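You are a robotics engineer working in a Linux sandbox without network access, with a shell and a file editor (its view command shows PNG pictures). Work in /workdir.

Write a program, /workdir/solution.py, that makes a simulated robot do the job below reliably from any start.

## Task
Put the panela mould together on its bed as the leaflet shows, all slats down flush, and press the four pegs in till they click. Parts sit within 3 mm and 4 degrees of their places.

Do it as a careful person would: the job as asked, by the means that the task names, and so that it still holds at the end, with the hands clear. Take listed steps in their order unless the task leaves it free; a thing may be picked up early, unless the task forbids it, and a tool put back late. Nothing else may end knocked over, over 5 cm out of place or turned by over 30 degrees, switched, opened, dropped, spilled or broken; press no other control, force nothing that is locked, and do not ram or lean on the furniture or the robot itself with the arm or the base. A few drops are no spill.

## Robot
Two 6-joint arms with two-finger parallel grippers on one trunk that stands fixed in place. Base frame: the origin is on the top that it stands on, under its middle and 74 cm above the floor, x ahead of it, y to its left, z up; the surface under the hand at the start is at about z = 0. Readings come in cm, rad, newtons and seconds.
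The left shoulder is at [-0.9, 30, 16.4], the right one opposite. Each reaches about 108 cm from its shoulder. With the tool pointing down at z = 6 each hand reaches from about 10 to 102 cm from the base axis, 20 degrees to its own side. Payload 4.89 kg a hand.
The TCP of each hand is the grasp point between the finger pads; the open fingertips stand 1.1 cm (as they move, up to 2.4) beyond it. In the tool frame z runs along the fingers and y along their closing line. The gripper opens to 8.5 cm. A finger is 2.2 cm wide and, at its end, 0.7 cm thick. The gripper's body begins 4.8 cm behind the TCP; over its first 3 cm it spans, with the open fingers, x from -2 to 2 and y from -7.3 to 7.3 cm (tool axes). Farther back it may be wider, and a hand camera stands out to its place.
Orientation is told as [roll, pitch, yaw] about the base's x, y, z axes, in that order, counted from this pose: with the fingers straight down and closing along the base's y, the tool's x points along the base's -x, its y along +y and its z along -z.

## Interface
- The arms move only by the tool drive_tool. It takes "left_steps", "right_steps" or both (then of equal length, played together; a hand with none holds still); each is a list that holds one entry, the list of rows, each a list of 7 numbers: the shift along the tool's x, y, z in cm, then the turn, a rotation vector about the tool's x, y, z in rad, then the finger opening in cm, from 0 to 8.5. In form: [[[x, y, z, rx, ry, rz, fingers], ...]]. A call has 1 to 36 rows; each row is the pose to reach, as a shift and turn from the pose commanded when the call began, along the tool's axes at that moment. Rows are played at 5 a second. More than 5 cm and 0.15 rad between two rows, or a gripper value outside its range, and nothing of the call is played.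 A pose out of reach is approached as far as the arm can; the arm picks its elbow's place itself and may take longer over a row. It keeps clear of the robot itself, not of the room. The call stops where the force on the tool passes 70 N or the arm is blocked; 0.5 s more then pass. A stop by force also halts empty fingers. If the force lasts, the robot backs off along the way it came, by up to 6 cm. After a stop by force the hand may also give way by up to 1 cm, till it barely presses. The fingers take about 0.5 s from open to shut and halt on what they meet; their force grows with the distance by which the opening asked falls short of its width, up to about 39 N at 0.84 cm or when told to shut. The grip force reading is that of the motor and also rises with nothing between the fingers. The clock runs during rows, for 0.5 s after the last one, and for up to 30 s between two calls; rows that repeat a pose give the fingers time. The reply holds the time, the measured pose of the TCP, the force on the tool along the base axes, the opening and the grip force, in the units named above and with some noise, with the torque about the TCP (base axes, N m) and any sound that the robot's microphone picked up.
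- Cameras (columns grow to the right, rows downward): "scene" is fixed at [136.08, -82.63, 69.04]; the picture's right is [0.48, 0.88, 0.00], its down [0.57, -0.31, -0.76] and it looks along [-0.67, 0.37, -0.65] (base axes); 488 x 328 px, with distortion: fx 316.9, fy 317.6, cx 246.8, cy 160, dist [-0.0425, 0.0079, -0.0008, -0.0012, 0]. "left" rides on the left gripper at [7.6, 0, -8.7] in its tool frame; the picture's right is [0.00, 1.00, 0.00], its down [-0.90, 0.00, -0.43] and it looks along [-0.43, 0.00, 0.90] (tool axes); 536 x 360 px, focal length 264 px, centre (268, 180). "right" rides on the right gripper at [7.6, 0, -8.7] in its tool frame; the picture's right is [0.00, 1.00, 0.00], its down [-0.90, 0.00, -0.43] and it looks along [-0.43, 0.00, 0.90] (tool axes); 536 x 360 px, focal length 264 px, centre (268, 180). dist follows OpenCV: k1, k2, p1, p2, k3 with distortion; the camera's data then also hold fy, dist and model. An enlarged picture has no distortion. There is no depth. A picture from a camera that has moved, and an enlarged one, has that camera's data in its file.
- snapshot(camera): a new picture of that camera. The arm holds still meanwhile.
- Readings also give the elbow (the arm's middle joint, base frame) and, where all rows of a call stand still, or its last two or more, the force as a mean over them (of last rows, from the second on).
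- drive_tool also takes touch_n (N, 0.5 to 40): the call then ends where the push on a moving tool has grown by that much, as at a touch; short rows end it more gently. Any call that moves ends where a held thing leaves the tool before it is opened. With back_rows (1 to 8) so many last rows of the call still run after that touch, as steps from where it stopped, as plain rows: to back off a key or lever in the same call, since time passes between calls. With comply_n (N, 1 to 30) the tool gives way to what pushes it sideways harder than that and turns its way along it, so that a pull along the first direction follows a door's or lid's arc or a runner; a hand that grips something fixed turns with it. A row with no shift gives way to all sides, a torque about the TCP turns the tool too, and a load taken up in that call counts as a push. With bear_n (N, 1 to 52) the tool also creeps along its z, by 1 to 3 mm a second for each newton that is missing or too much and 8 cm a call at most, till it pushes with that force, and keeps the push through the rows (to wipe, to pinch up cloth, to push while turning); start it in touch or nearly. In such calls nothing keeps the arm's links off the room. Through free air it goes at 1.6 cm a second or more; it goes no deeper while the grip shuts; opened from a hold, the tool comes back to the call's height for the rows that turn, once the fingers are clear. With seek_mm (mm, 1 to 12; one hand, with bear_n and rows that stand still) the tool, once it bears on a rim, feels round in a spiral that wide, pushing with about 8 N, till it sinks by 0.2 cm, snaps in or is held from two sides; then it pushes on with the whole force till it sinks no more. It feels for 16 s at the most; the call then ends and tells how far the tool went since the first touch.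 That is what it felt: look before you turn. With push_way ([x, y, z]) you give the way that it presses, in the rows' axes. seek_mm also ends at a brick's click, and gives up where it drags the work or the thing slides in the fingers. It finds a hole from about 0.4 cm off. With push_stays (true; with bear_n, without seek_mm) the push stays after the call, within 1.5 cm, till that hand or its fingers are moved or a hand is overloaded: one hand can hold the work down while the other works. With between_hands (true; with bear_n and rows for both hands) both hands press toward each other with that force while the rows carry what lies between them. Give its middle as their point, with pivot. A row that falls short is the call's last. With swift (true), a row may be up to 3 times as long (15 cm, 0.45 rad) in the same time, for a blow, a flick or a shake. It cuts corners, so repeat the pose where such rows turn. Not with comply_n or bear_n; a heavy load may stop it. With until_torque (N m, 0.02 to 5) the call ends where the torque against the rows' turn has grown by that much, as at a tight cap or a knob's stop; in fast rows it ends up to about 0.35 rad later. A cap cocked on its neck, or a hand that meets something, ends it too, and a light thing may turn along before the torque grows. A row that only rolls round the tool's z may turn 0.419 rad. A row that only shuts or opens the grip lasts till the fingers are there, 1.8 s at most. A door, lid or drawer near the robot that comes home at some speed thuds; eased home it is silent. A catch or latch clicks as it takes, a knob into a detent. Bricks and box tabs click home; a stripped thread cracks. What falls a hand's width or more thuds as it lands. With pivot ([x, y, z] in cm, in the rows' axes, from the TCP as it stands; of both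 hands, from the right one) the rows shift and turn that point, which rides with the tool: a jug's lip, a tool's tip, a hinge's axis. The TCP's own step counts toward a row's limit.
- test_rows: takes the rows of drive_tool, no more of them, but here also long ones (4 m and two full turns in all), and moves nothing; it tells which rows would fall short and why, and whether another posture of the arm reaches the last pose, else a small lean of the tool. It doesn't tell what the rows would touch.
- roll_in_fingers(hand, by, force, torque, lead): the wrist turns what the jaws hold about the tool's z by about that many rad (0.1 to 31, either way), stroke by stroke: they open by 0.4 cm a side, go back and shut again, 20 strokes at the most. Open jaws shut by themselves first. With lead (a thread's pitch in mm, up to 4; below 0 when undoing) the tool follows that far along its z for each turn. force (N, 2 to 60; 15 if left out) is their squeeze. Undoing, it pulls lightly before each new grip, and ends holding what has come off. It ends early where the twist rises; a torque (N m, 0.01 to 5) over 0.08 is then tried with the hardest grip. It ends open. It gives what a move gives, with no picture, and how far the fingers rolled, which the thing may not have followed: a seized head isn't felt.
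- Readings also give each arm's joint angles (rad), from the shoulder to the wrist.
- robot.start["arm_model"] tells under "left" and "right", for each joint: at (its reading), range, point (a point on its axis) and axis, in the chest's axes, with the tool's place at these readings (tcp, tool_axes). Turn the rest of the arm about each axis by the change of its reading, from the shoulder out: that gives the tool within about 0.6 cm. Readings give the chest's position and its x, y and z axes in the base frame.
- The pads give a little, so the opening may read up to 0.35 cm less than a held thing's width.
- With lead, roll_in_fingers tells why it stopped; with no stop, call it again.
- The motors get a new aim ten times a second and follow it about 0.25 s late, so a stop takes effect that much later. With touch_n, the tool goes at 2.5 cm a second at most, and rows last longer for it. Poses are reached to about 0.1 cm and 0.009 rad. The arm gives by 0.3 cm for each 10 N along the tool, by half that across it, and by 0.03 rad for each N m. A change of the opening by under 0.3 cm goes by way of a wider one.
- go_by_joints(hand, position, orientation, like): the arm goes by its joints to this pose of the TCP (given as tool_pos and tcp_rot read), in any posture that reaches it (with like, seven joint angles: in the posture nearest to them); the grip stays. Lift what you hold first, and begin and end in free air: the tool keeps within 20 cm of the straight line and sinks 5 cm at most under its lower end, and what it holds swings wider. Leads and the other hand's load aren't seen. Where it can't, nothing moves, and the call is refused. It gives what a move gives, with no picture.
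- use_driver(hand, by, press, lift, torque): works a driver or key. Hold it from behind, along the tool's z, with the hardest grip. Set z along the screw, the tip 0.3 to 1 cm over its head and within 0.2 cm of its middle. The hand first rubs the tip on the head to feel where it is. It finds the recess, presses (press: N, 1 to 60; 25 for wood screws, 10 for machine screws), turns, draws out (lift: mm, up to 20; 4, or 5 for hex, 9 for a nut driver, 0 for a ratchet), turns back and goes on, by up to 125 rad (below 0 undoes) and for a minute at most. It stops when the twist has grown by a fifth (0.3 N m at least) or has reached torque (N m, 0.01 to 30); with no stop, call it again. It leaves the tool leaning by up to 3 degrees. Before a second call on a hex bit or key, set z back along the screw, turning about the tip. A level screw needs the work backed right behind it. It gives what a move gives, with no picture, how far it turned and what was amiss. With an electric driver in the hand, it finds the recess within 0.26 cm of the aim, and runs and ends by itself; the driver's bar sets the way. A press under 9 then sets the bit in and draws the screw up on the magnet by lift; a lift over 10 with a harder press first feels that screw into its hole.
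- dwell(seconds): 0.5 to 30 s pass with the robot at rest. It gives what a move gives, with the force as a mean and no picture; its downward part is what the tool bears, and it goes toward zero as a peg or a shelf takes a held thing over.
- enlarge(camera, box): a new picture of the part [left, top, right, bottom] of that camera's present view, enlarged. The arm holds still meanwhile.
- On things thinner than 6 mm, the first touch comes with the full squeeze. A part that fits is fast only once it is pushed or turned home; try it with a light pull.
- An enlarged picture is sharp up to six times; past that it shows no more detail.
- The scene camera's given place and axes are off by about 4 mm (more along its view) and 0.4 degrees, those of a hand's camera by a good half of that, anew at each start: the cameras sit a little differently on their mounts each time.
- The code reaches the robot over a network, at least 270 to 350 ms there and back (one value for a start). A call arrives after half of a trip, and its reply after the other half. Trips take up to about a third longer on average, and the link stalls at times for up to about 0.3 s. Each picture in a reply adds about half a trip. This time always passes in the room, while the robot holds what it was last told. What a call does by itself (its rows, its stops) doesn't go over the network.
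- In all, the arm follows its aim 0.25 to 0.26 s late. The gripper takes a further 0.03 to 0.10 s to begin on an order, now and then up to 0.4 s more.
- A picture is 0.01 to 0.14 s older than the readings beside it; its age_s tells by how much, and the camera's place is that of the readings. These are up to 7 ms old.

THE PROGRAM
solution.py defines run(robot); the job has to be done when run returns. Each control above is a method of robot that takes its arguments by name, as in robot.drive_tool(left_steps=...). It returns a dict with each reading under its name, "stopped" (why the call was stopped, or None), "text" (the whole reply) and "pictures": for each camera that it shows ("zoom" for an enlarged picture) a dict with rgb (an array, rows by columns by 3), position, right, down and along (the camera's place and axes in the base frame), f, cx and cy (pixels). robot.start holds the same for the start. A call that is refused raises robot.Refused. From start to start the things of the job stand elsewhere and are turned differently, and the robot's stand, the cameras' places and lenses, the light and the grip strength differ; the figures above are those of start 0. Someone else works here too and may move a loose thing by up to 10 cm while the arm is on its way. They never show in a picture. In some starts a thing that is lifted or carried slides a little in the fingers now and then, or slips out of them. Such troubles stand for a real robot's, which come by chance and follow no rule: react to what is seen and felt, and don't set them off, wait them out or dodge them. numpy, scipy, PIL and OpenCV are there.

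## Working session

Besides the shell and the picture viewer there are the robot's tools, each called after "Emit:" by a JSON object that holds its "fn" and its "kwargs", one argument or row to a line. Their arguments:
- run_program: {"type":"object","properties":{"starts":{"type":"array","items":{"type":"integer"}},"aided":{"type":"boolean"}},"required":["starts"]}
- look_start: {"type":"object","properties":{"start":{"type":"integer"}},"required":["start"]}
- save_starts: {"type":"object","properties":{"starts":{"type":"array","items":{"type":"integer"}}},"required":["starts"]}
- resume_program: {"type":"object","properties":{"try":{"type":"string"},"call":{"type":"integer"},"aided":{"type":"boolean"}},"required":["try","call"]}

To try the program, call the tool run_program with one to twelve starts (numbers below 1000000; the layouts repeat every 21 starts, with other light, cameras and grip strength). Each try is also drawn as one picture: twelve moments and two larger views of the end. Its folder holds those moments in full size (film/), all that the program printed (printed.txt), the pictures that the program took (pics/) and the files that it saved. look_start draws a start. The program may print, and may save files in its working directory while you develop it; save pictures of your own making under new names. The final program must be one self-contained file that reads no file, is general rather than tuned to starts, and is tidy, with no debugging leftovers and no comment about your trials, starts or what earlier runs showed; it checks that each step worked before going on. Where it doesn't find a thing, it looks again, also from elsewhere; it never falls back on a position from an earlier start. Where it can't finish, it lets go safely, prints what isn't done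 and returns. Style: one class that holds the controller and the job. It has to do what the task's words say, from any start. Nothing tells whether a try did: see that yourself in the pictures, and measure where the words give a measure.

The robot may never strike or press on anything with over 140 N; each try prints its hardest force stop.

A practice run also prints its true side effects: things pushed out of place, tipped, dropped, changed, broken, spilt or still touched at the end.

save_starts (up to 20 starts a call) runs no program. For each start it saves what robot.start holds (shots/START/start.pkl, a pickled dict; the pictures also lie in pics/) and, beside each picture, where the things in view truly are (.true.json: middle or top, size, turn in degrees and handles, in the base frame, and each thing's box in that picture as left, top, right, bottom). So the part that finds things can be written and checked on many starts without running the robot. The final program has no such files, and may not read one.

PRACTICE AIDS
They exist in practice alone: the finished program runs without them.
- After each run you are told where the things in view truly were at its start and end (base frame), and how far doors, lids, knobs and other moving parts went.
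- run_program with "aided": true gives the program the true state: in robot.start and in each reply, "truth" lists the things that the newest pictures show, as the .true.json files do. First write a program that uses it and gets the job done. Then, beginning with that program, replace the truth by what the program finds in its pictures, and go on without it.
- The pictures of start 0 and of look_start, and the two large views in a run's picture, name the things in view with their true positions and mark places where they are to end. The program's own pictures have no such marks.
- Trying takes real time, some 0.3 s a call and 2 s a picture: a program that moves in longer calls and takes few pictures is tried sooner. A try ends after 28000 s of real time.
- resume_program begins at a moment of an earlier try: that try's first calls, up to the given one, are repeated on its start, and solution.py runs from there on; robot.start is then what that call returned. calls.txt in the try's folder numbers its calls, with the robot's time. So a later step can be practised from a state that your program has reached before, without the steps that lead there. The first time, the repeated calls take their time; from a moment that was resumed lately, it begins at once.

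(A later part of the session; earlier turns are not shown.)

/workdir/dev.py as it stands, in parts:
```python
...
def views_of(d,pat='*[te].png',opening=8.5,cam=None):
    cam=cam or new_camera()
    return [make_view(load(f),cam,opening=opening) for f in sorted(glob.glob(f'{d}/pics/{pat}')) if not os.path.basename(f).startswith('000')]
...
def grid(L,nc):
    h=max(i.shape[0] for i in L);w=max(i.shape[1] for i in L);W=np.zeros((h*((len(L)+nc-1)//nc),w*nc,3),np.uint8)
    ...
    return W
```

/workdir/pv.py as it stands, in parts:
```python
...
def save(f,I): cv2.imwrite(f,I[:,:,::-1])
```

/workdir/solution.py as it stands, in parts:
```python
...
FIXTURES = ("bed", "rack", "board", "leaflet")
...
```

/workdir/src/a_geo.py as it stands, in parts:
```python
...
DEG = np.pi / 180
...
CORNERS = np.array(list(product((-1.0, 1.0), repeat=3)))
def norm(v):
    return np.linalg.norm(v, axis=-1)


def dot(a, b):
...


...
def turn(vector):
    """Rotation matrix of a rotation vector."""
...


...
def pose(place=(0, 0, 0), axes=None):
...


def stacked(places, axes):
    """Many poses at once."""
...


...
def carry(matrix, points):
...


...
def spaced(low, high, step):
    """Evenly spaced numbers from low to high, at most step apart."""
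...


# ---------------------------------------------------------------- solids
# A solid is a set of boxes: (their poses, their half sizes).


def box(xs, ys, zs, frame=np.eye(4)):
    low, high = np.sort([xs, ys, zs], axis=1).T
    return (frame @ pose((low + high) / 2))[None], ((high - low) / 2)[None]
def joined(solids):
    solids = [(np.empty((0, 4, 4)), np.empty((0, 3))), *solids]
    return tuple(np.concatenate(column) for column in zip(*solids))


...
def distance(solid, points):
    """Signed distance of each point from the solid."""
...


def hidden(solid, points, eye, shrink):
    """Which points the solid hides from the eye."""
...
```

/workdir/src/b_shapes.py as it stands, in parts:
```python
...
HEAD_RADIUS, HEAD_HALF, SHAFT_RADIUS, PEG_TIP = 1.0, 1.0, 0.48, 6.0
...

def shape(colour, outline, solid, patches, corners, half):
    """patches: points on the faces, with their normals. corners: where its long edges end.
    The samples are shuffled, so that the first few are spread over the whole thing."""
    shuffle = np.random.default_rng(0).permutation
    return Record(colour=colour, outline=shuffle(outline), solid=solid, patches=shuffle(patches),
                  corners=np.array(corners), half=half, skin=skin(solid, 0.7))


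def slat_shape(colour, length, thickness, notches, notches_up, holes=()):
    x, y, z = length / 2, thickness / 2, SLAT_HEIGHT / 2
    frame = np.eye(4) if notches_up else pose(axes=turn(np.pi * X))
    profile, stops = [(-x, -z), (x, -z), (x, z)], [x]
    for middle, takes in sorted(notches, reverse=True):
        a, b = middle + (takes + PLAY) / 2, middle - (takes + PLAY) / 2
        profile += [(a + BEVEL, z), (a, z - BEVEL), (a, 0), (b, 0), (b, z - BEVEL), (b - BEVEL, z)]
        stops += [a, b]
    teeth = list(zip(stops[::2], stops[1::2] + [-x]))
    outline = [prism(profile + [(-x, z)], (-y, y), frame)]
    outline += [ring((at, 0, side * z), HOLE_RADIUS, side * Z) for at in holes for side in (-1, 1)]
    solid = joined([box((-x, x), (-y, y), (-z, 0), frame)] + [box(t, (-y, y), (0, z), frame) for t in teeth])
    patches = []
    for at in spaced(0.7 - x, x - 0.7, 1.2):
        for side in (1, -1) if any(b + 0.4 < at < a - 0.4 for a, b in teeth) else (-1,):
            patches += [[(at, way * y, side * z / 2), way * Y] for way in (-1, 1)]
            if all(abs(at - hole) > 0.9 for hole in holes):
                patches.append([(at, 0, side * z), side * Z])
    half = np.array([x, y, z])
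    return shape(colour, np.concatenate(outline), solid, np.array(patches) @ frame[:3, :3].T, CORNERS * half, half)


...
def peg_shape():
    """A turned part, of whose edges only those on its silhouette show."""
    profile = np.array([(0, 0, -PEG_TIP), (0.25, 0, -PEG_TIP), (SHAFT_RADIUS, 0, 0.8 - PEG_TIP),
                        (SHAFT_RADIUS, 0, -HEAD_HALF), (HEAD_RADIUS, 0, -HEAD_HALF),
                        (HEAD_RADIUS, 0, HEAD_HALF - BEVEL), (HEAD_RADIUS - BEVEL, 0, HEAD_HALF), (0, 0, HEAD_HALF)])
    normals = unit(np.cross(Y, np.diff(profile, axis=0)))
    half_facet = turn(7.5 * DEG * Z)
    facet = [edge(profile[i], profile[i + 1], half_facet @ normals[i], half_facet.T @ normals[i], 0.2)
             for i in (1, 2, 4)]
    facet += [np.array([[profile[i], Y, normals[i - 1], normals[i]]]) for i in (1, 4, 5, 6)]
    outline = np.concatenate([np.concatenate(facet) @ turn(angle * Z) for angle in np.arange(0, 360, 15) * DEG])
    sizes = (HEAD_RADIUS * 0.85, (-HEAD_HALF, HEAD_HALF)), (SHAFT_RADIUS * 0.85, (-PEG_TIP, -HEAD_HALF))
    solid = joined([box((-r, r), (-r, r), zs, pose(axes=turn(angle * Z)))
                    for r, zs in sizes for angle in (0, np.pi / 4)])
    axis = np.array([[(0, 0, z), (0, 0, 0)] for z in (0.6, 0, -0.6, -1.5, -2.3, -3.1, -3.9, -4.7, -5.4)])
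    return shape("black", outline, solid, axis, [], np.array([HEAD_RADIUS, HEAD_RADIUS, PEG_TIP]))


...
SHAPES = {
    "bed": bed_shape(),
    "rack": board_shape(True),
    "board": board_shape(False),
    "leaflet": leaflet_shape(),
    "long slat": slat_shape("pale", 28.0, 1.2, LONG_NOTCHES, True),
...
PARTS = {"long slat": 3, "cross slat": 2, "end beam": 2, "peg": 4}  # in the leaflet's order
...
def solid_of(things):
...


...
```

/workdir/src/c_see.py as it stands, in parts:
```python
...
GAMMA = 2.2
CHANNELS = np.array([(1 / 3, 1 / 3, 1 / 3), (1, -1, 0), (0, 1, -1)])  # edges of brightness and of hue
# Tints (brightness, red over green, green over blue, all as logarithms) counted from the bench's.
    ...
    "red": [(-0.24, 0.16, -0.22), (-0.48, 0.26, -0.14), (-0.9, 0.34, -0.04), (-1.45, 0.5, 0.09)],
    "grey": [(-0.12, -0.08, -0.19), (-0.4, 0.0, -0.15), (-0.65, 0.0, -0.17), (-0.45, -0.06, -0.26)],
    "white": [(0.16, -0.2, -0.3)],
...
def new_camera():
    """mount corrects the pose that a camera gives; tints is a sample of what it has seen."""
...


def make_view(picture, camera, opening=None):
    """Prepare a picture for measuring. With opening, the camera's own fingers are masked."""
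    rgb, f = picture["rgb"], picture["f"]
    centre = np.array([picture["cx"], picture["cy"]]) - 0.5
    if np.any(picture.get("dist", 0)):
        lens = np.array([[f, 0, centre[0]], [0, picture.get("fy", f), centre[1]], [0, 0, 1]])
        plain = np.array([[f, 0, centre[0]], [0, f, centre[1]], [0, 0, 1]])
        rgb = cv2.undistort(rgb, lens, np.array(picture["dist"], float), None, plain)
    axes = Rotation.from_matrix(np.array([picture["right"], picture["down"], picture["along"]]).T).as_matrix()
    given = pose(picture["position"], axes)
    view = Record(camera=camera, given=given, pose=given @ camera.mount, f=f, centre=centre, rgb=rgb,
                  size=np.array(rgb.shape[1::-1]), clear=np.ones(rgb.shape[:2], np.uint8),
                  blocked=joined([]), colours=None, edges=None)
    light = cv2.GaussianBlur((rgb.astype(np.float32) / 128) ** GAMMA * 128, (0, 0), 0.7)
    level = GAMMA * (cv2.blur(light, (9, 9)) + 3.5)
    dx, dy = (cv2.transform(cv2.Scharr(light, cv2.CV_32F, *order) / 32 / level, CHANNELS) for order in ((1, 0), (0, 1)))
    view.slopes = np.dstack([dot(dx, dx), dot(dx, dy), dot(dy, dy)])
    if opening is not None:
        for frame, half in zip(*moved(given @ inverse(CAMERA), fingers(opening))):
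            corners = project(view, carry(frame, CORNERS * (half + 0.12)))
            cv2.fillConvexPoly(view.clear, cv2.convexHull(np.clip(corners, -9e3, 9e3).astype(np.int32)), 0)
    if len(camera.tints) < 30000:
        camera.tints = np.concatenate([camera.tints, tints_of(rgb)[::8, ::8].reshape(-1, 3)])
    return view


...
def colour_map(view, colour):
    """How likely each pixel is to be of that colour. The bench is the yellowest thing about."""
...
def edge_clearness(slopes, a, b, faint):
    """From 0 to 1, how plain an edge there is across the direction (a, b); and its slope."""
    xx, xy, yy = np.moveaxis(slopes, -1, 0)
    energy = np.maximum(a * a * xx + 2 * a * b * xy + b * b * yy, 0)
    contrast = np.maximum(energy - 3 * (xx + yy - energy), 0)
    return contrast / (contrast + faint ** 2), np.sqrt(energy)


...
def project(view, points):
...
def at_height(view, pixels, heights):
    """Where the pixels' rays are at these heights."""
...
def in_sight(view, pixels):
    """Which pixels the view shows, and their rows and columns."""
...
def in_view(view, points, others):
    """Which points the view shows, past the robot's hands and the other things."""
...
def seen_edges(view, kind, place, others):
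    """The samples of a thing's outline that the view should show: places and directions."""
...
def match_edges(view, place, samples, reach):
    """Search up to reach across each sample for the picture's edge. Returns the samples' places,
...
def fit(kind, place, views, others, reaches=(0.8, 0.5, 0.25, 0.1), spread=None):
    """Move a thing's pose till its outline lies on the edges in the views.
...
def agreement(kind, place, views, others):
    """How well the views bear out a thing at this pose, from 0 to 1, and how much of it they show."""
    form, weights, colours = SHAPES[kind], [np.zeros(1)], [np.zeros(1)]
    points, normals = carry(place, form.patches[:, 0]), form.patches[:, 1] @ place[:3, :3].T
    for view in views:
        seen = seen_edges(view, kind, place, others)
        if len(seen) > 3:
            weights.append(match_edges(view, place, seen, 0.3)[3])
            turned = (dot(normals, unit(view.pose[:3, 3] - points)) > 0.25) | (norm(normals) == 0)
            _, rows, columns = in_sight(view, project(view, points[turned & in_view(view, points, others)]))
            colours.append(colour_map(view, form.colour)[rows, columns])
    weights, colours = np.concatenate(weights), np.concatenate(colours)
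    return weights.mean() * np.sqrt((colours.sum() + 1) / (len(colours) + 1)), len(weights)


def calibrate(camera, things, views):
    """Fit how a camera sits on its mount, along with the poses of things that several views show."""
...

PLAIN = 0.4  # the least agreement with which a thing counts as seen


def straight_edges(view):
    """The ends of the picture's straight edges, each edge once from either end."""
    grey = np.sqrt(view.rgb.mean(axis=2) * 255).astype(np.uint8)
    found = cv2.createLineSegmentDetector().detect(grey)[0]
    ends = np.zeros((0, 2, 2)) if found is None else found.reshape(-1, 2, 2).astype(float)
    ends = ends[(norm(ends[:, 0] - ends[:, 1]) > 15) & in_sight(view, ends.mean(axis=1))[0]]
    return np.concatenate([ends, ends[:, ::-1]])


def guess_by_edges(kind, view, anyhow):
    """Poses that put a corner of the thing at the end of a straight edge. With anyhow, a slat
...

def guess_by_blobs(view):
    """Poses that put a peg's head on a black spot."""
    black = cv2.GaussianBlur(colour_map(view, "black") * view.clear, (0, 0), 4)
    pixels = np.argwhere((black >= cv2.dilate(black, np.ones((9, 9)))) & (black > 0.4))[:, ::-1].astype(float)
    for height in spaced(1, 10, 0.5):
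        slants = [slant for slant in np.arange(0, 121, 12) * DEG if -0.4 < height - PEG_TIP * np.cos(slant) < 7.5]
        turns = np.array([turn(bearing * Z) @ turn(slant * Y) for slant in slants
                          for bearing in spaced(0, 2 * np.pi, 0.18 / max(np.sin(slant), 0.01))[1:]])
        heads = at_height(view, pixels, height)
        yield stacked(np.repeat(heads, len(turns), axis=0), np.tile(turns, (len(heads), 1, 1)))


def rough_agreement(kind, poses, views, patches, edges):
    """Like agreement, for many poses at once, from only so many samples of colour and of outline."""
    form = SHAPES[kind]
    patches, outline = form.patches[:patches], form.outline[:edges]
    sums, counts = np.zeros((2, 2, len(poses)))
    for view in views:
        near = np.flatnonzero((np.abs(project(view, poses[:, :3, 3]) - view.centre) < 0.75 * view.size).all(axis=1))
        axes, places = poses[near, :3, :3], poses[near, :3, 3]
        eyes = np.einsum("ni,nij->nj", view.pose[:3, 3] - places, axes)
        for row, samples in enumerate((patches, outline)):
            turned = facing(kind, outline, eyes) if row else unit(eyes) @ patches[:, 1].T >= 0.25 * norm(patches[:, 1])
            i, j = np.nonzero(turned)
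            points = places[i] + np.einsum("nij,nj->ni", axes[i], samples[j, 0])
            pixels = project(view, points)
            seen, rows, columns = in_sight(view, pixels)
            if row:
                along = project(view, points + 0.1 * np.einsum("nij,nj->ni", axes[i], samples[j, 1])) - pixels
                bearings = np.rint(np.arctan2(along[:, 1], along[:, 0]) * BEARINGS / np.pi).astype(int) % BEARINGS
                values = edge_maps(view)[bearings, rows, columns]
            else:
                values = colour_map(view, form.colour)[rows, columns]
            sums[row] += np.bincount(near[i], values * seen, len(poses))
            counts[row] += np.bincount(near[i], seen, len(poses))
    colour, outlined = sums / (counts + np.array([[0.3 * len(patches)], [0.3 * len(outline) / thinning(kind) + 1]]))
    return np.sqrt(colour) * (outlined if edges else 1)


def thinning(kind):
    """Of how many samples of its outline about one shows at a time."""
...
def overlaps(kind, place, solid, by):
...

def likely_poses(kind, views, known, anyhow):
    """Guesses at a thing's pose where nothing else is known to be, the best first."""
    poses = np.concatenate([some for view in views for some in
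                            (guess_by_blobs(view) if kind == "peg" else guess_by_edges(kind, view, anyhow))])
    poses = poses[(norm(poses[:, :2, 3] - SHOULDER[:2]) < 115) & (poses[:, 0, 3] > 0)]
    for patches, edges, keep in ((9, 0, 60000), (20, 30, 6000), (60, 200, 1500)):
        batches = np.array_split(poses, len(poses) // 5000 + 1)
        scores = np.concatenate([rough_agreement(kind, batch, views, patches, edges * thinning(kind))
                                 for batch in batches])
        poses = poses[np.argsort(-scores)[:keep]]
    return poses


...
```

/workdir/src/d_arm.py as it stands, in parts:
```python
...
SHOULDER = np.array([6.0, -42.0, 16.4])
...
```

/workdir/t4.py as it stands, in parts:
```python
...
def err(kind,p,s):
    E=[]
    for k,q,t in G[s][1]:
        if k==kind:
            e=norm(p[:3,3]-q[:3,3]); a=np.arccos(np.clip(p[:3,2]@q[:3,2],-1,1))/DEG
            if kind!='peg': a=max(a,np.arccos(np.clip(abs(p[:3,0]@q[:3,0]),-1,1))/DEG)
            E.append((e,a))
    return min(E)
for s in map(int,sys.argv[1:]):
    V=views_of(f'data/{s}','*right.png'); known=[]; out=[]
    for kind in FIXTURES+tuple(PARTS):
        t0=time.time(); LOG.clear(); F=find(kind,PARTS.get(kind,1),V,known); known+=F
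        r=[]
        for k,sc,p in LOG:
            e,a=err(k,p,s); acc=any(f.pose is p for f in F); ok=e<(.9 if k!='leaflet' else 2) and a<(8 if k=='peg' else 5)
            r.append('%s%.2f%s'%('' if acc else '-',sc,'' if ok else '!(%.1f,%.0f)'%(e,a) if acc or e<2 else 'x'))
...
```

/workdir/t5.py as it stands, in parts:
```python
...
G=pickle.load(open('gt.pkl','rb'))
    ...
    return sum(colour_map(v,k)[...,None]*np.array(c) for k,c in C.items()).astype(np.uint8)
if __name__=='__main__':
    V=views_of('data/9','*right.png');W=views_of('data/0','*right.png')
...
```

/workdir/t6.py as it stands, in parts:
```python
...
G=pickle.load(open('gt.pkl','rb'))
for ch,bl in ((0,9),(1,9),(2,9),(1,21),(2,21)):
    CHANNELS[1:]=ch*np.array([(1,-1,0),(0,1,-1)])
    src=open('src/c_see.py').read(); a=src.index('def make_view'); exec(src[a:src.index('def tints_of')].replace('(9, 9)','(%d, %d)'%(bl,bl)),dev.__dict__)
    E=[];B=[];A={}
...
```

```bash
cd /workdir && python - <<'EOF'
s=open('src/c_see.py').read()
s=s.replace('''    level = GAMMA * (cv2.blur(light, (9, 9)) + 3.5)
    dx, dy = (cv2.transform(cv2.Scharr(light, cv2.CV_32F, *order) / 32 / level, CHANNELS) for order in ((1, 0), (0, 1)))
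    view.slopes = np.dstack([dot(dx, dx), dot(dx, dy), dot(dy, dy)])
''','''    light = cv2.transform(light, CHANNELS)
    dx, dy = (cv2.Scharr(light, cv2.CV_32F, *order) / 32 for order in ((1, 0), (0, 1)))
    view.slopes = np.dstack([dot(dx, dx), dot(dx, dy), dot(dy, dy), GAMMA * (cv2.blur(light[..., 0], (7, 7)) + 3.5)])
''').replace('''    xx, xy, yy = np.moveaxis(slopes, -1, 0)''','''    xx, xy, yy, level = np.moveaxis(slopes, -1, 0)''').replace('''(xx + yy - energy), 0)
''','''(xx + yy - energy), 0) / np.maximum(level, 7) ** 2
''').replace('(1, -1, 0), (0, 1, -1)','(0.9, -1.3, 0), (0, 1.2, -1.8)')
a=s.index('def guess_by_blobs'); b=s.index('def rough_agreement')
s=s[:a]+'''def guess_by_blobs(views, others):
    """Poses that put a peg's head where the views show a black spot."""
    blacks = [cv2.GaussianBlur(colour_map(view, "black") * view.clear, (0, 0), 3.5) for view in views]
    heads = []
    for view, black in zip(views, blacks):
        pixels = np.argwhere((black >= cv2.dilate(black, np.ones((7, 7)))) & (black > 0.4))[:, None, ::-1]
        spots = at_height(view, pixels.astype(float), spaced(1, 10, 0.5)).reshape(-1, 3)
        heads.append(spots[on_bench(spots) & in_view(view, spots, others) & (distance(others, spots) > 0.6)])
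    heads = np.concatenate(heads)
    votes = np.zeros(len(heads))
    for view, black in zip(views, blacks):
        _, rows, columns = in_sight(view, project(view, heads))
        spot = black - 0.7 * cv2.GaussianBlur(black, (0, 0), 12)
        votes += in_view(view, heads, others) * (spot[rows, columns] - 0.15)
    heads = heads[np.argsort(-votes)]
    turns = np.array([turn(bearing * Z) @ turn(slant * Y) for slant in np.arange(0, 121, 10) * DEG
                      for bearing in spaced(0, 2 * np.pi, 0.16 / max(np.sin(slant), 0.01))[1:]])
    for _ in range(120):
        if len(heads):
            fitting = turns[heads[0, 2] - PEG_TIP * turns[:, 2, 2] > -0.4]
            yield stacked(np.tile(heads[0], (len(fitting), 1)), fitting)
            heads = heads[norm(heads - heads[0]) > 0.7]


'''+s[b:]
a=s.index('def likely_poses')
s=s[:a]+'''def best_of(kind, poses, views, patches, edges, keep):
    batches = np.array_split(poses, len(poses) // 5000 + 1)
    scores = np.concatenate([rough_agreement(kind, batch, views, patches, edges * thinning(kind)) for batch in batches])
    return poses[np.argsort(-scores)[:keep]]


def middle_of(kind, poses):
    return poses[..., :3, 3] + poses[..., :3, :3] @ SHAPES[kind].middle


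def likely_poses(kind, views, others, anyhow):
    """Guesses at a thing's pose where nothing else is known to be, the best first."""
    if kind == "peg":
        guesses = list(guess_by_blobs(views, others))
    else:
        guesses = []
        for view in views:
            poses = np.concatenate(list(guess_by_edges(kind, view, anyhow)))
            poses = best_of(kind, poses[on_bench(poses[:, :3, 3])], [view], 14, 0, len(poses) // 3)
            guesses.append(best_of(kind, poses, [view], 14, 30, len(poses) // 5))
    poses = best_of(kind, np.concatenate(guesses + [np.empty((0, 4, 4))]), views, 20, 30, 3000)
    poses = poses[distance(others, middle_of(kind, poses)) > -0.2]
    return best_of(kind, poses, views, 60, 150, 1500)


def find(kind, count, views, known, anyhow=False):
    """Up to count things of a kind that the views show, besides the known ones."""
    others = solid_of(known)
    poses, tried, fits = likely_poses(kind, views, others, anyhow), [], []
    while len(poses) and len(tried) < 6 * count + 6:
        middles = middle_of(kind, poses)
        place = fit(kind, poses[0], views, others)
        fits.append((agreement(kind, place, views, others)[0], place))
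        tried.append(middles[0])
        alike = (poses[:, :3, 2] @ poses[0, :3, 2] > 0.95) & (norm(middles - middles[0]) < 0.9)
        crowded = (norm(np.array(tried) - middles[0]) < 3).sum() >= 5
        poses = poses[~alike & ~(crowded & (norm(middles - middles[0]) < 3))]
    found = []
    for score, place in sorted(fits, key=lambda one: -one[0]):
        others = solid_of(known + found)
        free = distance(others, middle_of(kind, place)[None])[0] > -0.2 and not overlaps(kind, place, others, 0.35)
        LOG.append((kind, score, place, free))
        if score > PLAIN and free and len(found) < count:
            found.append(Record(kind=kind, pose=place))
    return found
LOG = []
'''
s=s.replace('''def straight_edges(view):''','''def on_bench(points):
    return (norm(points[:, :2] - SHOULDER[:2]) < 115) & (points[:, 0] > 0)


def straight_edges(view):''')
s=s.replace("weights.append(match_edges(view, place, seen, 0.3)[3])","weights.append(match_edges(view, place, seen, 0.35 if kind in PARTS else 0.6)[3])")
open('src/c_see.py','w').write(s)
s=open('src/b_shapes.py').read()
s=s.replace('def shape(colour, outline, solid, patches, corners, half):','def shape(colour, outline, solid, patches, corners, half, middle=(0, 0, 0.5)):').replace('half=half, skin','half=half, middle=np.array(middle), skin')
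s=s.replace('''    axis = np.array([[(0, 0, z), (0, 0, 0)] for z in (0.6, 0, -0.6, -1.5, -2.3, -3.1, -3.9, -4.7, -5.4)])
    return shape("black", outline, solid, axis, [], np.array([HEAD_RADIUS, HEAD_RADIUS, PEG_TIP]))
''','''    inside = [*(CORNERS * 0.5), *(spaced(-5.4, -1.5, 0.6)[:, None] * Z)]
    return shape("black", outline, solid, np.array([[point, 0 * Z] for point in inside]), [],
                 np.array([HEAD_RADIUS, HEAD_RADIUS, PEG_TIP]), (0, 0, -2.5))
''').replace('''    half = np.array([x, y, z])
    return shape(colour, np.concatenate(outline), solid, np.array(patches) @ frame[:3, :3].T, CORNERS * half, half)
''','''    half, patches = np.array([x, y, z]), np.array(patches) @ frame[:3, :3].T
    return shape(colour, np.concatenate(outline), solid, patches, CORNERS * half, half, frame[:3, 2] * -0.5)
''')
open('src/b_shapes.py','w').write(s)
s=open('t4.py').read()
s=s.replace("V=views_of(f'data/{s}','*right.png');","cam=new_camera();V=views_of(f'data/{s}','*right.png',cam=cam);").replace("known+=F\n","known+=F\n        if kind=='bed': calibrate(cam,F,V+views_of(f'data/{s}','*zoom.png',cam=cam))\n")
s=s.replace("for k,sc,p in LOG:","for k,sc,p,free in [l for l in LOG if l[3]][:PARTS.get(kind,1)+1]:").replace("r=[]","r=[]")
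open('t4.py','w').write(s)
s=open('t6.py').read()
s=s.replace("((0,9),(1,9),(2,9),(1,21),(2,21))","((1,9),)").replace("    CHANNELS[1:]=ch*np.array([(1,-1,0),(0,1,-1)])\n","")
open('t6.py','w').write(s)
EOF
export OMP_NUM_THREADS=1 OPENBLAS_NUM_THREADS=1; (python t6.py; python t4.py 0 2 4 6 8 10 12 14 16 18 20) > o1.txt 2>&1 & python t4.py 1 3 5 7 9 11 13 15 17 19 > o2.txt 2>&1; wait; cat o1.txt o2.txt
```

```text
1 9 [0.023 0.017] [0.038 0.063] bed 0.62/0.65 long 0.51/0.59 cros 0.62/0.72 end  0.65/0.75 peg 0.35/0.60 boar 0.63/0.68 leaf 0.57/0.65 rack 0.72/0.76
    [0.06 0.06 0.04 0.87] [0.06 0.05 0.03 0.55] [0.06 0.05 0.03 0.64] [0.05 0.07 0.06 0.54]
0 bed[6s] -0.65 -0.14x | rack[3s] 0.76 | boar[2s] 0.54 -0.43x | leaf[3s] 0.70 | long[9s] 0.65 0.64 0.62 -0.26x | cros[6s] 0.76 0.70 -0.50x | end [7s] 0.81 0.73 -0.24x | peg[10s] 0.69 0.68 0.60!(4.9,171) 0.49!(1.1,16) -0.36!(0.1,19)
2 bed[6s] -0.66 -0.22x | rack[3s] 0.72 | boar[2s] 0.51 -0.50x | leaf[2s] 0.65 | long[8s] 0.61 0.60 0.57 -0.28x | cros[5s] 0.80 0.73 -0.43x | end [5s] 0.80 0.76 | peg[10s] 0.73 0.65 0.63 -0.35x -0.28!(0.9,21) MISSING
4 bed[5s] -0.54 -0.14x | rack[3s] 0.68 | boar[2s] 0.56 -0.44x | leaf[3s] 0.72 | long[9s] 0.55 0.53 0.51 | cros[4s] 0.72 0.60 -0.40x | end [4s] 0.80 0.74 | peg[9s] 0.63 0.62 0.52 0.48!(0.1,18) -0.36!(0.2,18)
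6 bed[5s] -0.58 -0.15x | rack[3s] 0.73 | boar[2s] 0.57 -0.43x | leaf[3s] 0.69 | long[9s] 0.64 0.60 0.57 -0.32x | cros[5s] 0.78 0.69 -0.36x | end [5s] 0.79 0.77 | peg[9s] 0.64 0.63 0.61 0.60 -0.22x
8 bed[4s] -0.62 -0.16x | rack[2s] 0.76 | boar[2s] 0.60 -0.47x | leaf[3s] 0.76 | long[6s] 0.69 0.62 0.44!(4.3,178) | cros[5s] 0.79 0.67 -0.43x | end [7s] 0.80 0.74 | peg[9s] 0.66 0.63 0.55 0.48 -0.39!(0.2,31)
10 bed[5s] -0.63 -0.15x | rack[3s] 0.73 | boar[2s] 0.61 -0.41x | leaf[3s] 0.79 | long[7s] 0.56 0.55 0.41!(4.2,178) -0.35x | cros[5s] 0.73 0.64 -0.56x | end [5s] 0.69 0.66 | peg[11s] 0.59 0.48 0.42 -0.37!(0.2,16) -0.35x MISSING
12 bed[6s] -0.63 -0.18x | rack[3s] 0.72 | boar[2s] 0.63 -0.47x | leaf[3s] 0.73 | long[9s] 0.77!(5.6,94) 0.63 0.55 -0.47 | cros[7s] 0.78 0.74 -0.46x | end [7s] 0.84 0.75 | peg[13s] 0.72 0.69 0.67!(4.9,166) 0.58 -0.51
14 bed[7s] -0.61 -0.16x | rack[3s] 0.69 | boar[2s] 0.48 -0.39x | leaf[3s] 0.68 | long[9s] 0.55 0.55 0.42!(4.2,180) | cros[6s] 0.67 0.61 -0.49x | end [7s] 0.79 0.49!(0.4,11) | peg[13s] 0.70 0.63 0.62 0.59 -0.35!(0.0,17)
16 bed[7s] -0.45 -0.18x | rack[4s] 0.74 | boar[2s] 0.54 -0.45x | leaf[3s] 0.62 | long[9s] 0.60 0.60 0.60 -0.37x | cros[7s] 0.75 0.74 -0.43x | end [8s] 0.82 0.78 | peg[12s] 0.68 0.63 0.60 0.54 -0.45!(0.2,18)
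18 bed[7s] -0.54 -0.19x | rack[3s] 0.72 | boar[2s] 0.58 -0.48x | leaf[3s] 0.75 | long[9s] 0.64 0.60 0.56 -0.35x | cros[6s] 0.75 0.71 -0.37x | end [6s] 0.74 0.73 | peg[11s] 0.66 0.63 0.62 0.54!(0.2,19) -0.40!(0.0,14)
20 bed[6s] -0.66 -0.18x | rack[3s] 0.74 | boar[2s] 0.53 -0.49x | leaf[3s] 0.66 | long[10s] 0.64 0.63 0.62 -0.35x | cros[6s] 0.75 0.74 -0.49x | end [7s] 0.81 0.74 | peg[11s] 0.63 0.61 0.56 0.55!(0.4,27) -0.29x
1 bed[6s] -0.64 -0.18x | rack[3s] 0.75 | boar[2s] 0.59 -0.43x | leaf[3s] 0.70 | long[7s] 0.64 0.62 0.62 -0.30!(1.3,180) | cros[5s] 0.78 0.76 -0.38x | end [6s] 0.81 0.81 | peg[12s] 0.72 0.68 0.67!(0.4,11) 0.65 -0.40!(0.4,20)
3 bed[6s] -0.40 -0.17x | rack[3s] 0.73 | boar[2s] 0.65 -0.49x | leaf[4s] 0.72 | long[9s] 0.59 0.59 0.59 | cros[5s] 0.76 0.62 -0.46x | end [6s] 0.79 0.77 | peg[10s] 0.69 0.63 0.62 0.49!(0.3,9) -0.40!(0.0,11)
5 bed[5s] -0.59 -0.19x | rack[3s] 0.70 | boar[2s] 0.54 -0.40x | leaf[3s] 0.74 | long[6s] 0.61 0.58 0.51 -0.39x | cros[5s] 0.70 0.70 -0.44x | end [5s] 0.76 0.75 | peg[9s] 0.63 0.62 0.60 0.45!(0.3,14) -0.43!(0.1,10)
7 bed[4s] -0.48 -0.13x | rack[3s] 0.68 | boar[2s] 0.44 -0.43x | leaf[3s] 0.69 | long[8s] 0.54 0.54 0.52 -0.34x | cros[4s] 0.70 0.54 -0.42x | end [5s] 0.78 0.68 | peg[10s] 0.58 0.57 0.55 0.43 -0.28x
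9 bed[5s] -0.47 -0.15x | rack[3s] 0.69 | boar[2s] 0.53 -0.38x | leaf[3s] 0.65 | long[6s] 0.70 0.57 0.52 -0.19x | cros[5s] 0.70 0.67 -0.40x | end [5s] 0.77 0.68 | peg[8s] 0.68!(4.9,169) 0.62 0.62 0.61 -0.34!(0.0,15)
11 bed[5s] -0.64 -0.18x | rack[3s] 0.72 | boar[2s] 0.61 -0.40x | leaf[2s] 0.65 | long[8s] 0.74!(5.8,97) 0.62 0.60 -0.58 | cros[5s] 0.70 0.67 -0.50x | end [6s] 0.78 0.74 | peg[9s] 0.64 0.60 0.51 -0.34x -0.29!(0.5,8) MISSING
13 bed[6s] -0.58 -0.17x | rack[3s] 0.71 -0.26x | boar[2s] 0.57 -0.49x | leaf[3s] 0.72 | long[8s] 0.65 0.64 0.59 -0.30x | cros[6s] 0.76 0.73 -0.43x | end [6s] 0.80 0.76 | peg[10s] 0.67 0.65 0.65 -0.40 -0.37x MISSING
15 bed[6s] -0.60 -0.16x | rack[3s] 0.72 | boar[2s] 0.51 -0.46x | leaf[3s] 0.72 | long[9s] 0.58 0.56 0.51 -0.37x | cros[6s] 0.73 0.66 | end [7s] 0.73 0.71 | peg[13s] 0.66 0.64 0.62 0.61 -0.44!(0.0,16)
17 bed[7s] -0.62 -0.15x | rack[3s] 0.74 | boar[2s] 0.55 -0.42x | leaf[3s] 0.68 | long[10s] 0.60 0.60 0.58 | cros[8s] 0.79 0.72 -0.42x | end [8s] 0.82 0.76!(0.4,10) | peg[13s] 0.69 0.63 0.60 0.59 -0.32x
19 bed[7s] -0.55 -0.21x | rack[4s] 0.72 | boar[3s] 0.53 -0.47x | leaf[3s] 0.63 | long[10s] 0.61 0.61 0.61 -0.33x | cros[8s] 0.75 0.74 -0.43x | end [8s] 0.77 0.76 | peg[14s] 0.66 0.65 0.64 0.52 -0.49!(0.1,16)
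```

```bash
cd /workdir && cat > t7.py <<'EOF'
from t5 import *
def crops(V,things,mark,known,n=3,r=45,k=3):
    c=middle_of(mark.kind,mark.pose); o=solid_of(known)
    W=sorted(V,key=lambda v:-len(seen_edges(v,mark.kind,mark.pose,o))-norm(project(v,c)-v.centre)*-.01)[:n]; out=[]
    for v in W:
        u,w=np.clip(project(v,c).astype(int),r,v.size-r); I=cv2.resize(v.rgb,None,fx=k,fy=k,interpolation=cv2.INTER_CUBIC)
        for t in things:
            s=seen_edges(v,t.kind,t.pose,o)
            for p in project(v,carry(t.pose,s[:,0])): cv2.circle(I,tuple(np.rint(((p+.5)*k-.5)*16).astype(int)),12,t.col,-1,cv2.LINE_AA,4)
        out.append(I[(w-r)*k:(w+r)*k,(u-r)*k:(u+r)*k])
    return out
if __name__=='__main__':
  out=[]
  for s in map(int,sys.argv[2:]):
    kind=sys.argv[1]; cam=new_camera();cam.mount=G[s][0];V=views_of(f'data/{s}','*right.png',cam=cam)
    order=FIXTURES+tuple(PARTS); known=[Record(kind=k,pose=p) for k,p,t in G[s][1] if order.index(k)<order.index(kind)]
    LOG.clear();F=find(kind,PARTS[kind],V,known)
    for f in F: f.col=(255,0,0)
    for k,p,t in G[s][1]:
        if k==kind and not any(norm(f.pose[:3,3]-p[:3,3])<.6 and f.pose[:3,2]@p[:3,2]>.985 for f in F):
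            g=Record(kind=k,pose=p,col=(0,255,0)); o=solid_of(known); P=likely_poses(kind,V,o,False); ok=(norm(P[:,:3,3]-p[:3,3])<.9)&(P[:,:3,2]@p[:3,2]>.95)
            print(s,'gt',p[:3,3],p[:3,2],'agree',np.round(agreement(k,p,V,o),2),'rank',np.flatnonzero(ok)[:3],'rough',rough_agreement(k,np.array([p,P[0]]),V,60,150*thinning(k)),[(f.pose[:3,3],np.round(agreement(k,f.pose,V,o),2)) for f in F if norm(f.pose[:3,3]-p[:3,3])<7])
            out+=crops(V,[g]+F,g,known,3,*((44,3) if kind=='peg' else (132,1)))
  save('v/m.png',grid(out,6))
EOF
export OMP_NUM_THREADS=1 OPENBLAS_NUM_THREADS=1; python t7.py peg 0 2 9 10 11 12 13 20
```

```text
0 gt [101.97  -53.126   2.008] [0.537 0.842 0.043] agree [  0.36 296.  ] rank [] rough [0.459 0.662] [(array([ 99.632, -57.464,   2.119]), array([  0.6, 295. ]))]
0 gt [ 98.021 -70.361   2.046] [-0.892 -0.438  0.111] agree [  0.55 236.  ] rank [] rough [0.49  0.662] [(array([ 98.251, -69.628,   2.651]), array([  0.48, 181.  ]))]
2 gt [ 82.76 -47.17   2.05] [0.711 0.698 0.085] agree [  0.55 327.  ] rank [] rough [0.661 0.655] []
9 gt [ 75.843 -49.054   0.99 ] [0.628 0.774 0.084] agree [  0.32 151.  ] rank [107 198 257] rough [0.332 0.559] [(array([ 72.644, -52.816,   1.039]), array([  0.68, 135.  ]))]
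10 gt [ 84.534 -56.917   2.165] [-0.377 -0.919  0.112] agree [  0.5 266. ] rank [100 110 113] rough [0.375 0.591] []
11 gt [ 74.345 -57.31    2.031] [-0.645 -0.741  0.185] agree [  0.38 291.  ] rank [11 12 14] rough [0.625 0.613] [(array([ 76.122, -51.808,   1.133]), array([  0.51, 320.  ]))]
12 gt [100.517 -50.104   2.229] [0.56  0.824 0.088] agree [  0.34 286.  ] rank [] rough [0.404 0.605] [(array([ 97.696, -54.057,   2.113]), array([  0.66, 270.  ]))]
13 gt [ 75.924 -48.462   5.038] [-0.5    0.528  0.687] agree [  0.58 184.  ] rank [ 9 11 12] rough [0.561 0.669] []
20 gt [ 79.738 -27.089   5.951] [ 0.003 -0.001  1.   ] agree [  0.57 106.  ] rank [325 513 553] rough [0.596 0.586] []
```

View /workdir/v/m.png

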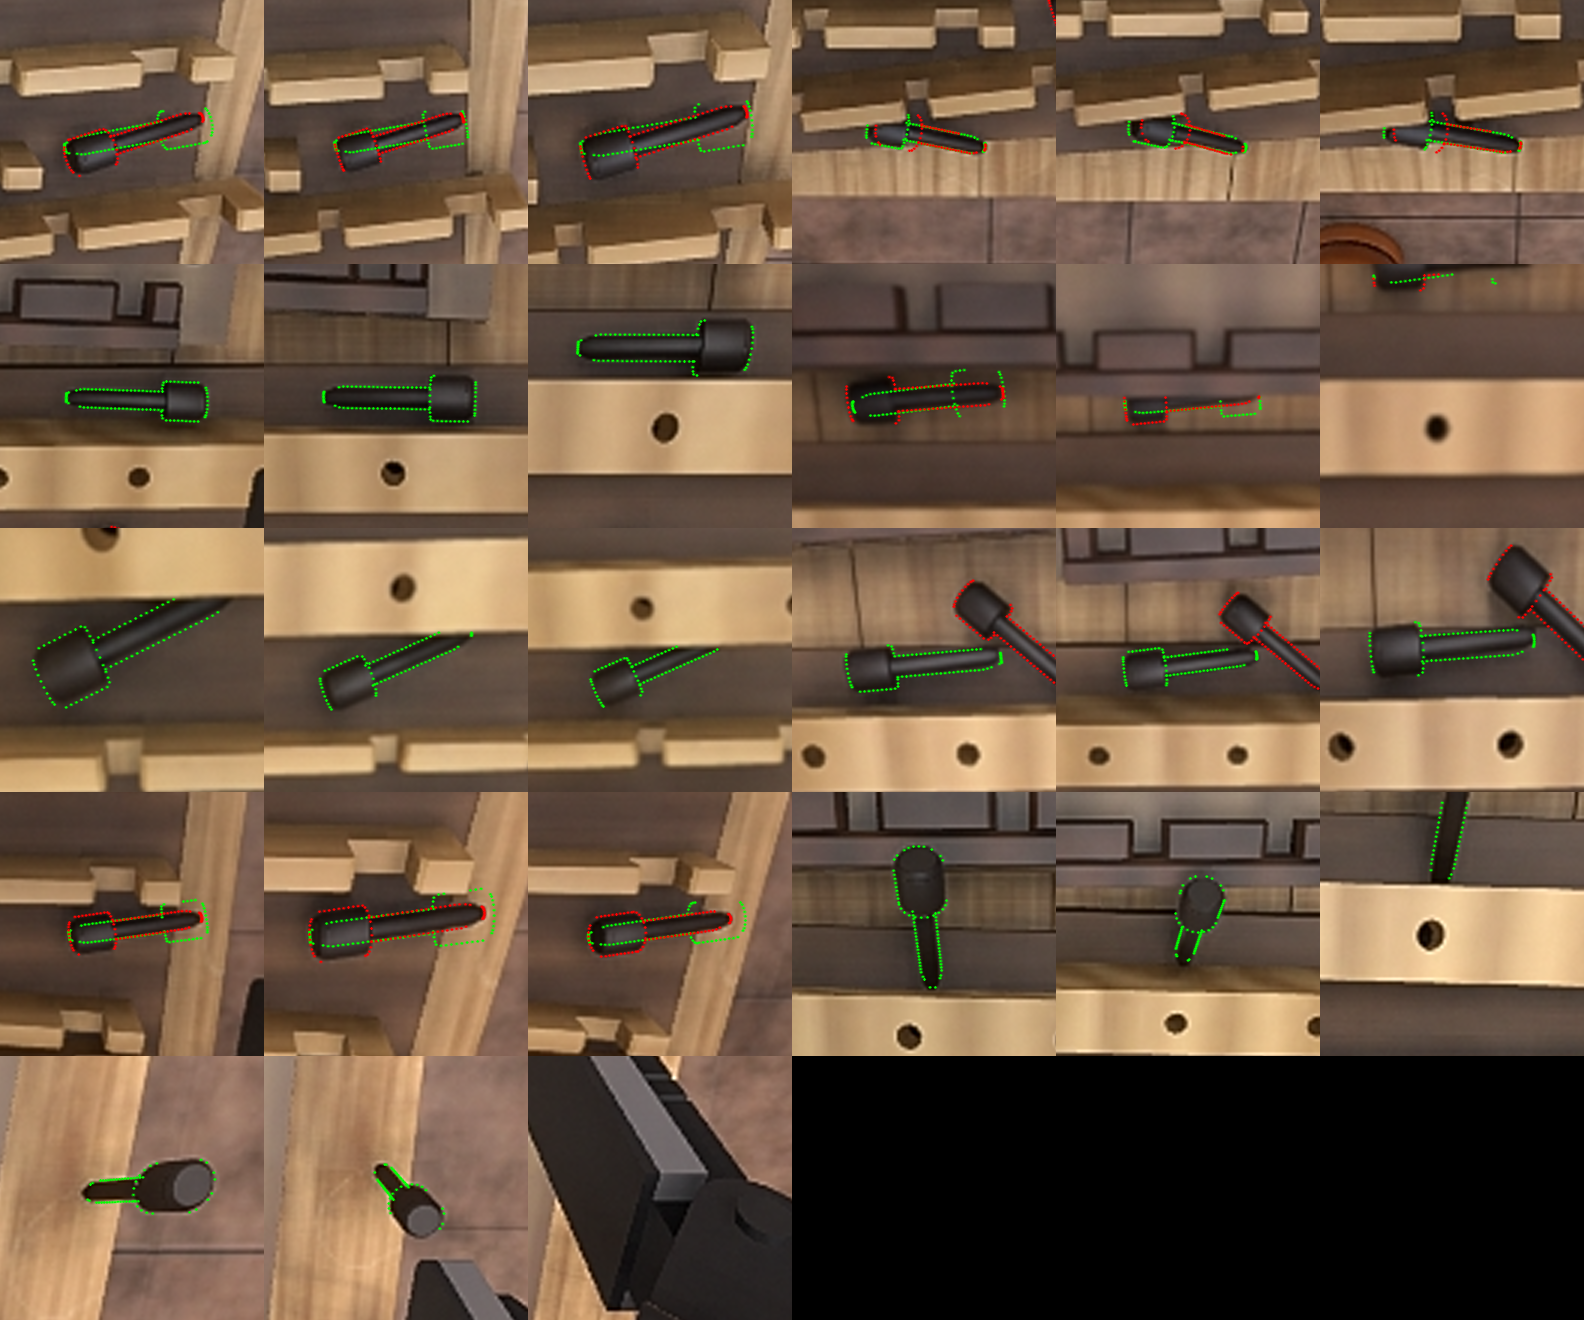

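```bash
cd /workdir && python - <<'EOF'
s=open('src/c_see.py').read()
s=s.replace('(-0.65, 0.0, -0.17), (-0.45, -0.06, -0.26)]','(-0.7, 0.0, -0.17), (-0.95, 0.05, -0.15),\n             (-0.45, -0.06, -0.26)]')
s=s.replace('def rough_agreement(kind, poses, views, patches, edges):','def rough_agreement(kind, poses, views, others, patches, edges):')
s=s.replace('''        axes, places = poses[near, :3, :3], poses[near, :3, 3]
''','''        near = near[~hidden(others, poses[near, :3, 3], view.pose[:3, 3], 0.3)]
        axes, places = poses[near, :3, :3], poses[near, :3, 3]
''')
s=s.replace('for _ in range(120):','for _ in range(200):').replace("cv2.dilate(black, np.ones((7, 7)))) & (black > 0.4)","cv2.dilate(black, np.ones((5, 5)))) & (black > 0.35)")
a=s.index('def best_of')
s=s[:a]+'''def middle_of(kind, poses):
    return poses[..., :3, 3] + poses[..., :3, :3] @ SHAPES[kind].middle


def best_of(kind, poses, views, others, patches, edges, keep):
    """The poses that agree best, the best first, with no more than some dozens in one spot."""
    scores = [rough_agreement(kind, batch, views, others, patches, edges * thinning(kind))
              for batch in np.array_split(poses, len(poses) // 4000 + 1)]
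    poses = poses[np.argsort(-np.concatenate(scores))]
    spots = np.floor(middle_of(kind, poses)[:, :2] / 2) @ (1, 1000)
    order = np.argsort(spots, kind="stable")
    rank = np.empty(len(poses), int)
    rank[order] = np.arange(len(poses)) - np.searchsorted(spots[order], spots[order])
    return poses[rank < max(keep // 40, 25)][:keep]


def likely_poses(kind, views, others, anyhow):
    """Guesses at a thing's pose where nothing else is known to be, the best first."""
    guesses = [np.empty((0, 4, 4))]
    if kind == "peg":
        guesses += guess_by_blobs(views, others)
    else:
        for view in views:
            poses = np.concatenate(list(guess_by_edges(kind, view, anyhow)))
            poses = best_of(kind, poses[on_bench(poses[:, :3, 3])], [view], NOTHING, 14, 0, len(poses) // 3)
            guesses.append(best_of(kind, poses, [view], NOTHING, 14, 30, len(poses) // 3))
    poses = best_of(kind, np.concatenate(guesses), views, NOTHING, 20, 30, 3000)
    return best_of(kind, poses[distance(others, middle_of(kind, poses)) > -0.2], views, others, 60, 150, 1000)


def find(kind, count, views, known, anyhow=False):
    """Up to count things of a kind that the views show, besides the known ones."""
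    poses, found = likely_poses(kind, views, solid_of(known), anyhow), []
    for _ in range(count + 4):
        if not len(poses) or sum(thing.score > SURE for thing in found) >= count:
            break
        others, middles = solid_of(known + found), middle_of(kind, poses)
        near = norm(middles - middles[0]) < (2.5 if kind == "peg" else 5)
        rivals, fits = poses[near], []
        while len(rivals) and len(fits) < 6:
            place = fit(kind, rivals[0], views, others)
            free = distance(others, middle_of(kind, place)[None])[0] > -0.2 and not overlaps(kind, place, others, 0.35)
            fits.append(Record(kind=kind, pose=place, score=free * agreement(kind, place, views, others)[0]))
            rivals = rivals[~alike(kind, rivals, rivals[0]) & ~alike(kind, rivals, place)]
        best = max(fits, key=lambda thing: thing.score)
        LOG.append(best)
        if best.score > PLAIN:
            found.append(best)
            poses = poses[distance(solid_of([best]), middles) > 1]
        else:
            poses = poses[~near]
    return sorted(found, key=lambda thing: -thing.score)[:count]


def alike(kind, poses, place):
    return (poses[:, :3, 2] @ place[:3, 2] > 0.96) & (norm(middle_of(kind, poses) - middle_of(kind, place)) < 0.8)
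LOG = []
'''
s=s.replace('''PLAIN = 0.4  # the least agreement with which a thing counts as seen
''','''PLAIN, SURE = 0.4, 0.5  # the agreement with which a thing counts as seen, and as beyond doubt
''').replace("blocked=joined([])","blocked=NOTHING")
open('src/c_see.py','w').write(s)
s=open('src/a_geo.py').read()
s=s.replace('''half sizes).

''','''half sizes).

NOTHING = np.empty((0, 4, 4)), np.empty((0, 3))

''').replace('''    solids = [(np.empty((0, 4, 4)), np.empty((0, 3))), *solids]
    return tuple(np.concatenate(column) for column in zip(*solids))''','''    return tuple(np.concatenate(column) for column in zip(NOTHING, *solids))''')
open('src/a_geo.py','w').write(s)
s=open('src/b_shapes.py').read()
s=s.replace("CORNERS * 0.5)","CORNERS * 0.55)")
open('src/b_shapes.py','w').write(s)
s=open('t4.py').read()
s=s.replace("for k,sc,p,free in [l for l in LOG if l[3]][:PARTS.get(kind,1)+1]:","for k,sc,p in [(l.kind,l.score,l.pose) for l in LOG]:").replace("acc=any(f.pose is p for f in F)","acc=any(f.score==sc for f in F)")
s=s.replace("if kind!='peg': a=max","if kind=='peg' and a>150 and norm(middle_of(k,p)-middle_of(k,q))<.8: e,a=0,0\n            if kind!='peg': a=max")
open('t4.py','w').write(s)
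s=open('t7.py').read()
s=s.replace("V,60,150*thinning(k)","V,o,60,150*thinning(k)")
open('t7.py','w').write(s)
EOF
export OMP_NUM_THREADS=1 OPENBLAS_NUM_THREADS=1; python t4.py 0 2 4 6 8 10 12 14 16 18 20 > o1.txt 2>&1 & python t4.py 1 3 5 7 9 11 13 15 17 19 > o2.txt 2>&1; wait; cat o1.txt o2.txt | sed 's/bed.*| leaf/leaf/'
```

```text
0 leaf[2s] 0.70 | long[9s] 0.65 0.63 0.64 | cros[7s] 0.76 0.70 | end [7s] 0.81 0.73 | peg[17s] 0.59 0.65 0.68 -0.00 0.53!(0.7,9)
2 leaf[2s] 0.65 | long[9s] 0.61 0.60 0.57 | cros[6s] 0.73 0.80 | end [7s] 0.80 0.76 | peg[15s] 0.63 0.72 -0.27x -0.37x -0.19x -0.22x 0.58 -0.00x MISSING
4 leaf[2s] 0.72 | long[7s] 0.53 0.55 0.51 | cros[8s] 0.72 0.46!(0.3,14) -0.40x -0.45x -0.30x -0.00x | end [5s] 0.74 0.80 | peg[17s] 0.57 -0.35!(0.4,18) 0.49 0.57 0.43!(0.2,17) -0.19x -0.08x -0.28x
6 leaf[2s] 0.69 | long[10s] 0.60 0.64 0.57 | cros[6s] 0.69 0.78 | end [6s] 0.77 0.79 | peg[12s] 0.56 0.58 0.64 0.60
8 leaf[2s] 0.76 | long[12s] 0.69 0.62 0.44!(4.3,178) -0.25x -0.28x -0.24x -0.00x | cros[5s] 0.79 0.67 | end [7s] 0.74 0.79 | peg[16s] 0.62 0.54 0.60 0.46 -0.35x -0.25x -0.34x -0.22x
10 leaf[2s] 0.79 | long[10s] 0.56 0.55 -0.41x 0.44!(11.9,88) -0.00x -0.00x -0.10x | cros[4s] 0.73 0.65 | end [4s] 0.66 0.69 | peg[14s] 0.47 0.55 0.58 -0.25x 0.47 -0.21x -0.00x -0.30x
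12 leaf[2s] 0.73 | long[7s] 0.56 0.63 0.51 | cros[6s] 0.78 0.74 | end [6s] 0.75 0.84 | peg[15s] 0.65 -0.31x 0.65 0.71 -0.32x 0.56
14 leaf[2s] 0.68 | long[10s] 0.54 0.55 -0.38x -0.42x -0.00x 0.60!(8.9,83) | cros[4s] 0.67 0.61 | end [8s] 0.79 0.49!(0.4,11) -0.00x -0.08x -0.00x -0.05!(1.7,166) | peg[12s] 0.59 0.67 0.55 0.58
16 leaf[2s] 0.62 | long[7s] 0.63 0.60 0.62 | cros[5s] 0.74 0.74 | end [6s] 0.78 0.82 | peg[13s] 0.61 0.63 0.53 0.61
18 leaf[2s] 0.75 | long[8s] 0.64 0.56 0.60 | cros[6s] 0.71 0.75 | end [6s] 0.73 0.74 | peg[13s] 0.60 0.60 0.59 0.51
20 leaf[2s] 0.66 | long[9s] 0.63 0.62 0.64 | cros[5s] 0.74 0.75 | end [5s] 0.74 0.81 | peg[12s] 0.60 0.55 -0.30x 0.54 0.51
1 leaf[2s] 0.70 | long[9s] 0.64 0.62 0.62 | cros[7s] 0.74 0.78 | end [7s] 0.83 0.82 | peg[13s] 0.71 0.67!(0.4,11) 0.63 0.62
3 leaf[2s] 0.72 | long[9s] 0.59 0.59 0.59 | cros[7s] 0.62 0.76 | end [6s] 0.79 0.77 | peg[15s] 0.67 0.61 0.65 0.48!(0.3,9) -0.00x -0.32x -0.00x -0.00x
5 leaf[2s] 0.74 | long[9s] 0.61 0.58 0.54 | cros[6s] 0.70 0.70 | end [6s] 0.76 0.75 | peg[15s] 0.58 0.57 0.59 0.41!(0.1,14) -0.00x -0.30x -0.00x -0.24x
7 leaf[2s] 0.69 | long[7s] 0.54 0.54 0.52 | cros[5s] 0.70 0.53 | end [5s] 0.78 0.68 | peg[15s] 0.55 0.54 0.54 0.41 -0.35x -0.36x -0.29x -0.24x
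9 leaf[2s] 0.65 | long[7s] 0.52 0.70 0.57 | cros[5s] 0.67 0.70 | end [5s] 0.77 0.68 | peg[10s] 0.63 0.60 0.57 0.67
11 leaf[1s] 0.65 | long[7s] 0.60 0.69!(5.8,95) 0.58 | cros[5s] 0.67 0.70 | end [5s] 0.78 0.73 | peg[13s] 0.46 0.62 0.60 -0.28!(0.8,10) -0.33x -0.23x -0.29x -0.25x MISSING
13 leaf[2s] 0.72 | long[8s] 0.64 0.65 0.59 | cros[6s] 0.73 0.76 | end [6s] 0.80 0.76 | peg[16s] 0.64 0.62 -0.39 0.62 -0.36x -0.27x -0.29x -0.00x MISSING
15 leaf[2s] 0.72 | long[8s] 0.58 0.51 0.56 | cros[5s] 0.66 0.73 | end [5s] 0.73 0.71 | peg[12s] 0.62 0.63 0.57 0.59
17 leaf[1s] 0.68 | long[7s] 0.60 0.58 0.60 | cros[5s] 0.72 0.78 | end [5s] 0.82 0.76!(0.4,10) | peg[14s] 0.67 0.60 0.56 -0.28!(0.2,19) -0.03x 0.53
19 leaf[2s] 0.63 | long[9s] 0.61 0.61 0.61 | cros[6s] 0.75 0.74 | end [8s] 0.76 0.77 | peg[17s] 0.65 0.63 0.62 -0.28x 0.49 -0.11x -0.26x -0.00x
```

```bash
cd /workdir && export OMP_NUM_THREADS=1 OPENBLAS_NUM_THREADS=1; sed -i 's/(132,1)/(88,3)/; s/grid(out,6)/grid(out,6 if kind=="peg" else 3)/' t7.py; python t7.py "long slat" 8 11 14
```

```text
8 gt [ 89.073 -60.195   2.799] [0.001 0.001 1.   ] agree [   0.5 1255. ] rank [439 445] rough [0.579 0.647] [(array([ 92.205, -57.3  ,   2.775]), array([  0.44, 841.  ]))]
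11 gt [ 85.174 -60.939   2.88 ] [-0.014  0.013  1.   ] agree [   0.62 1346.  ] rank [ 2  5 29] rough [0.626 0.594] [(array([ 91.631, -62.583,   2.865]), array([   0.6, 1255. ]))]
14 gt [ 94.306 -77.107   2.825] [-0.028  0.026  0.999] agree [  0.52 878.  ] rank [] rough [0.508 0.529] []
```

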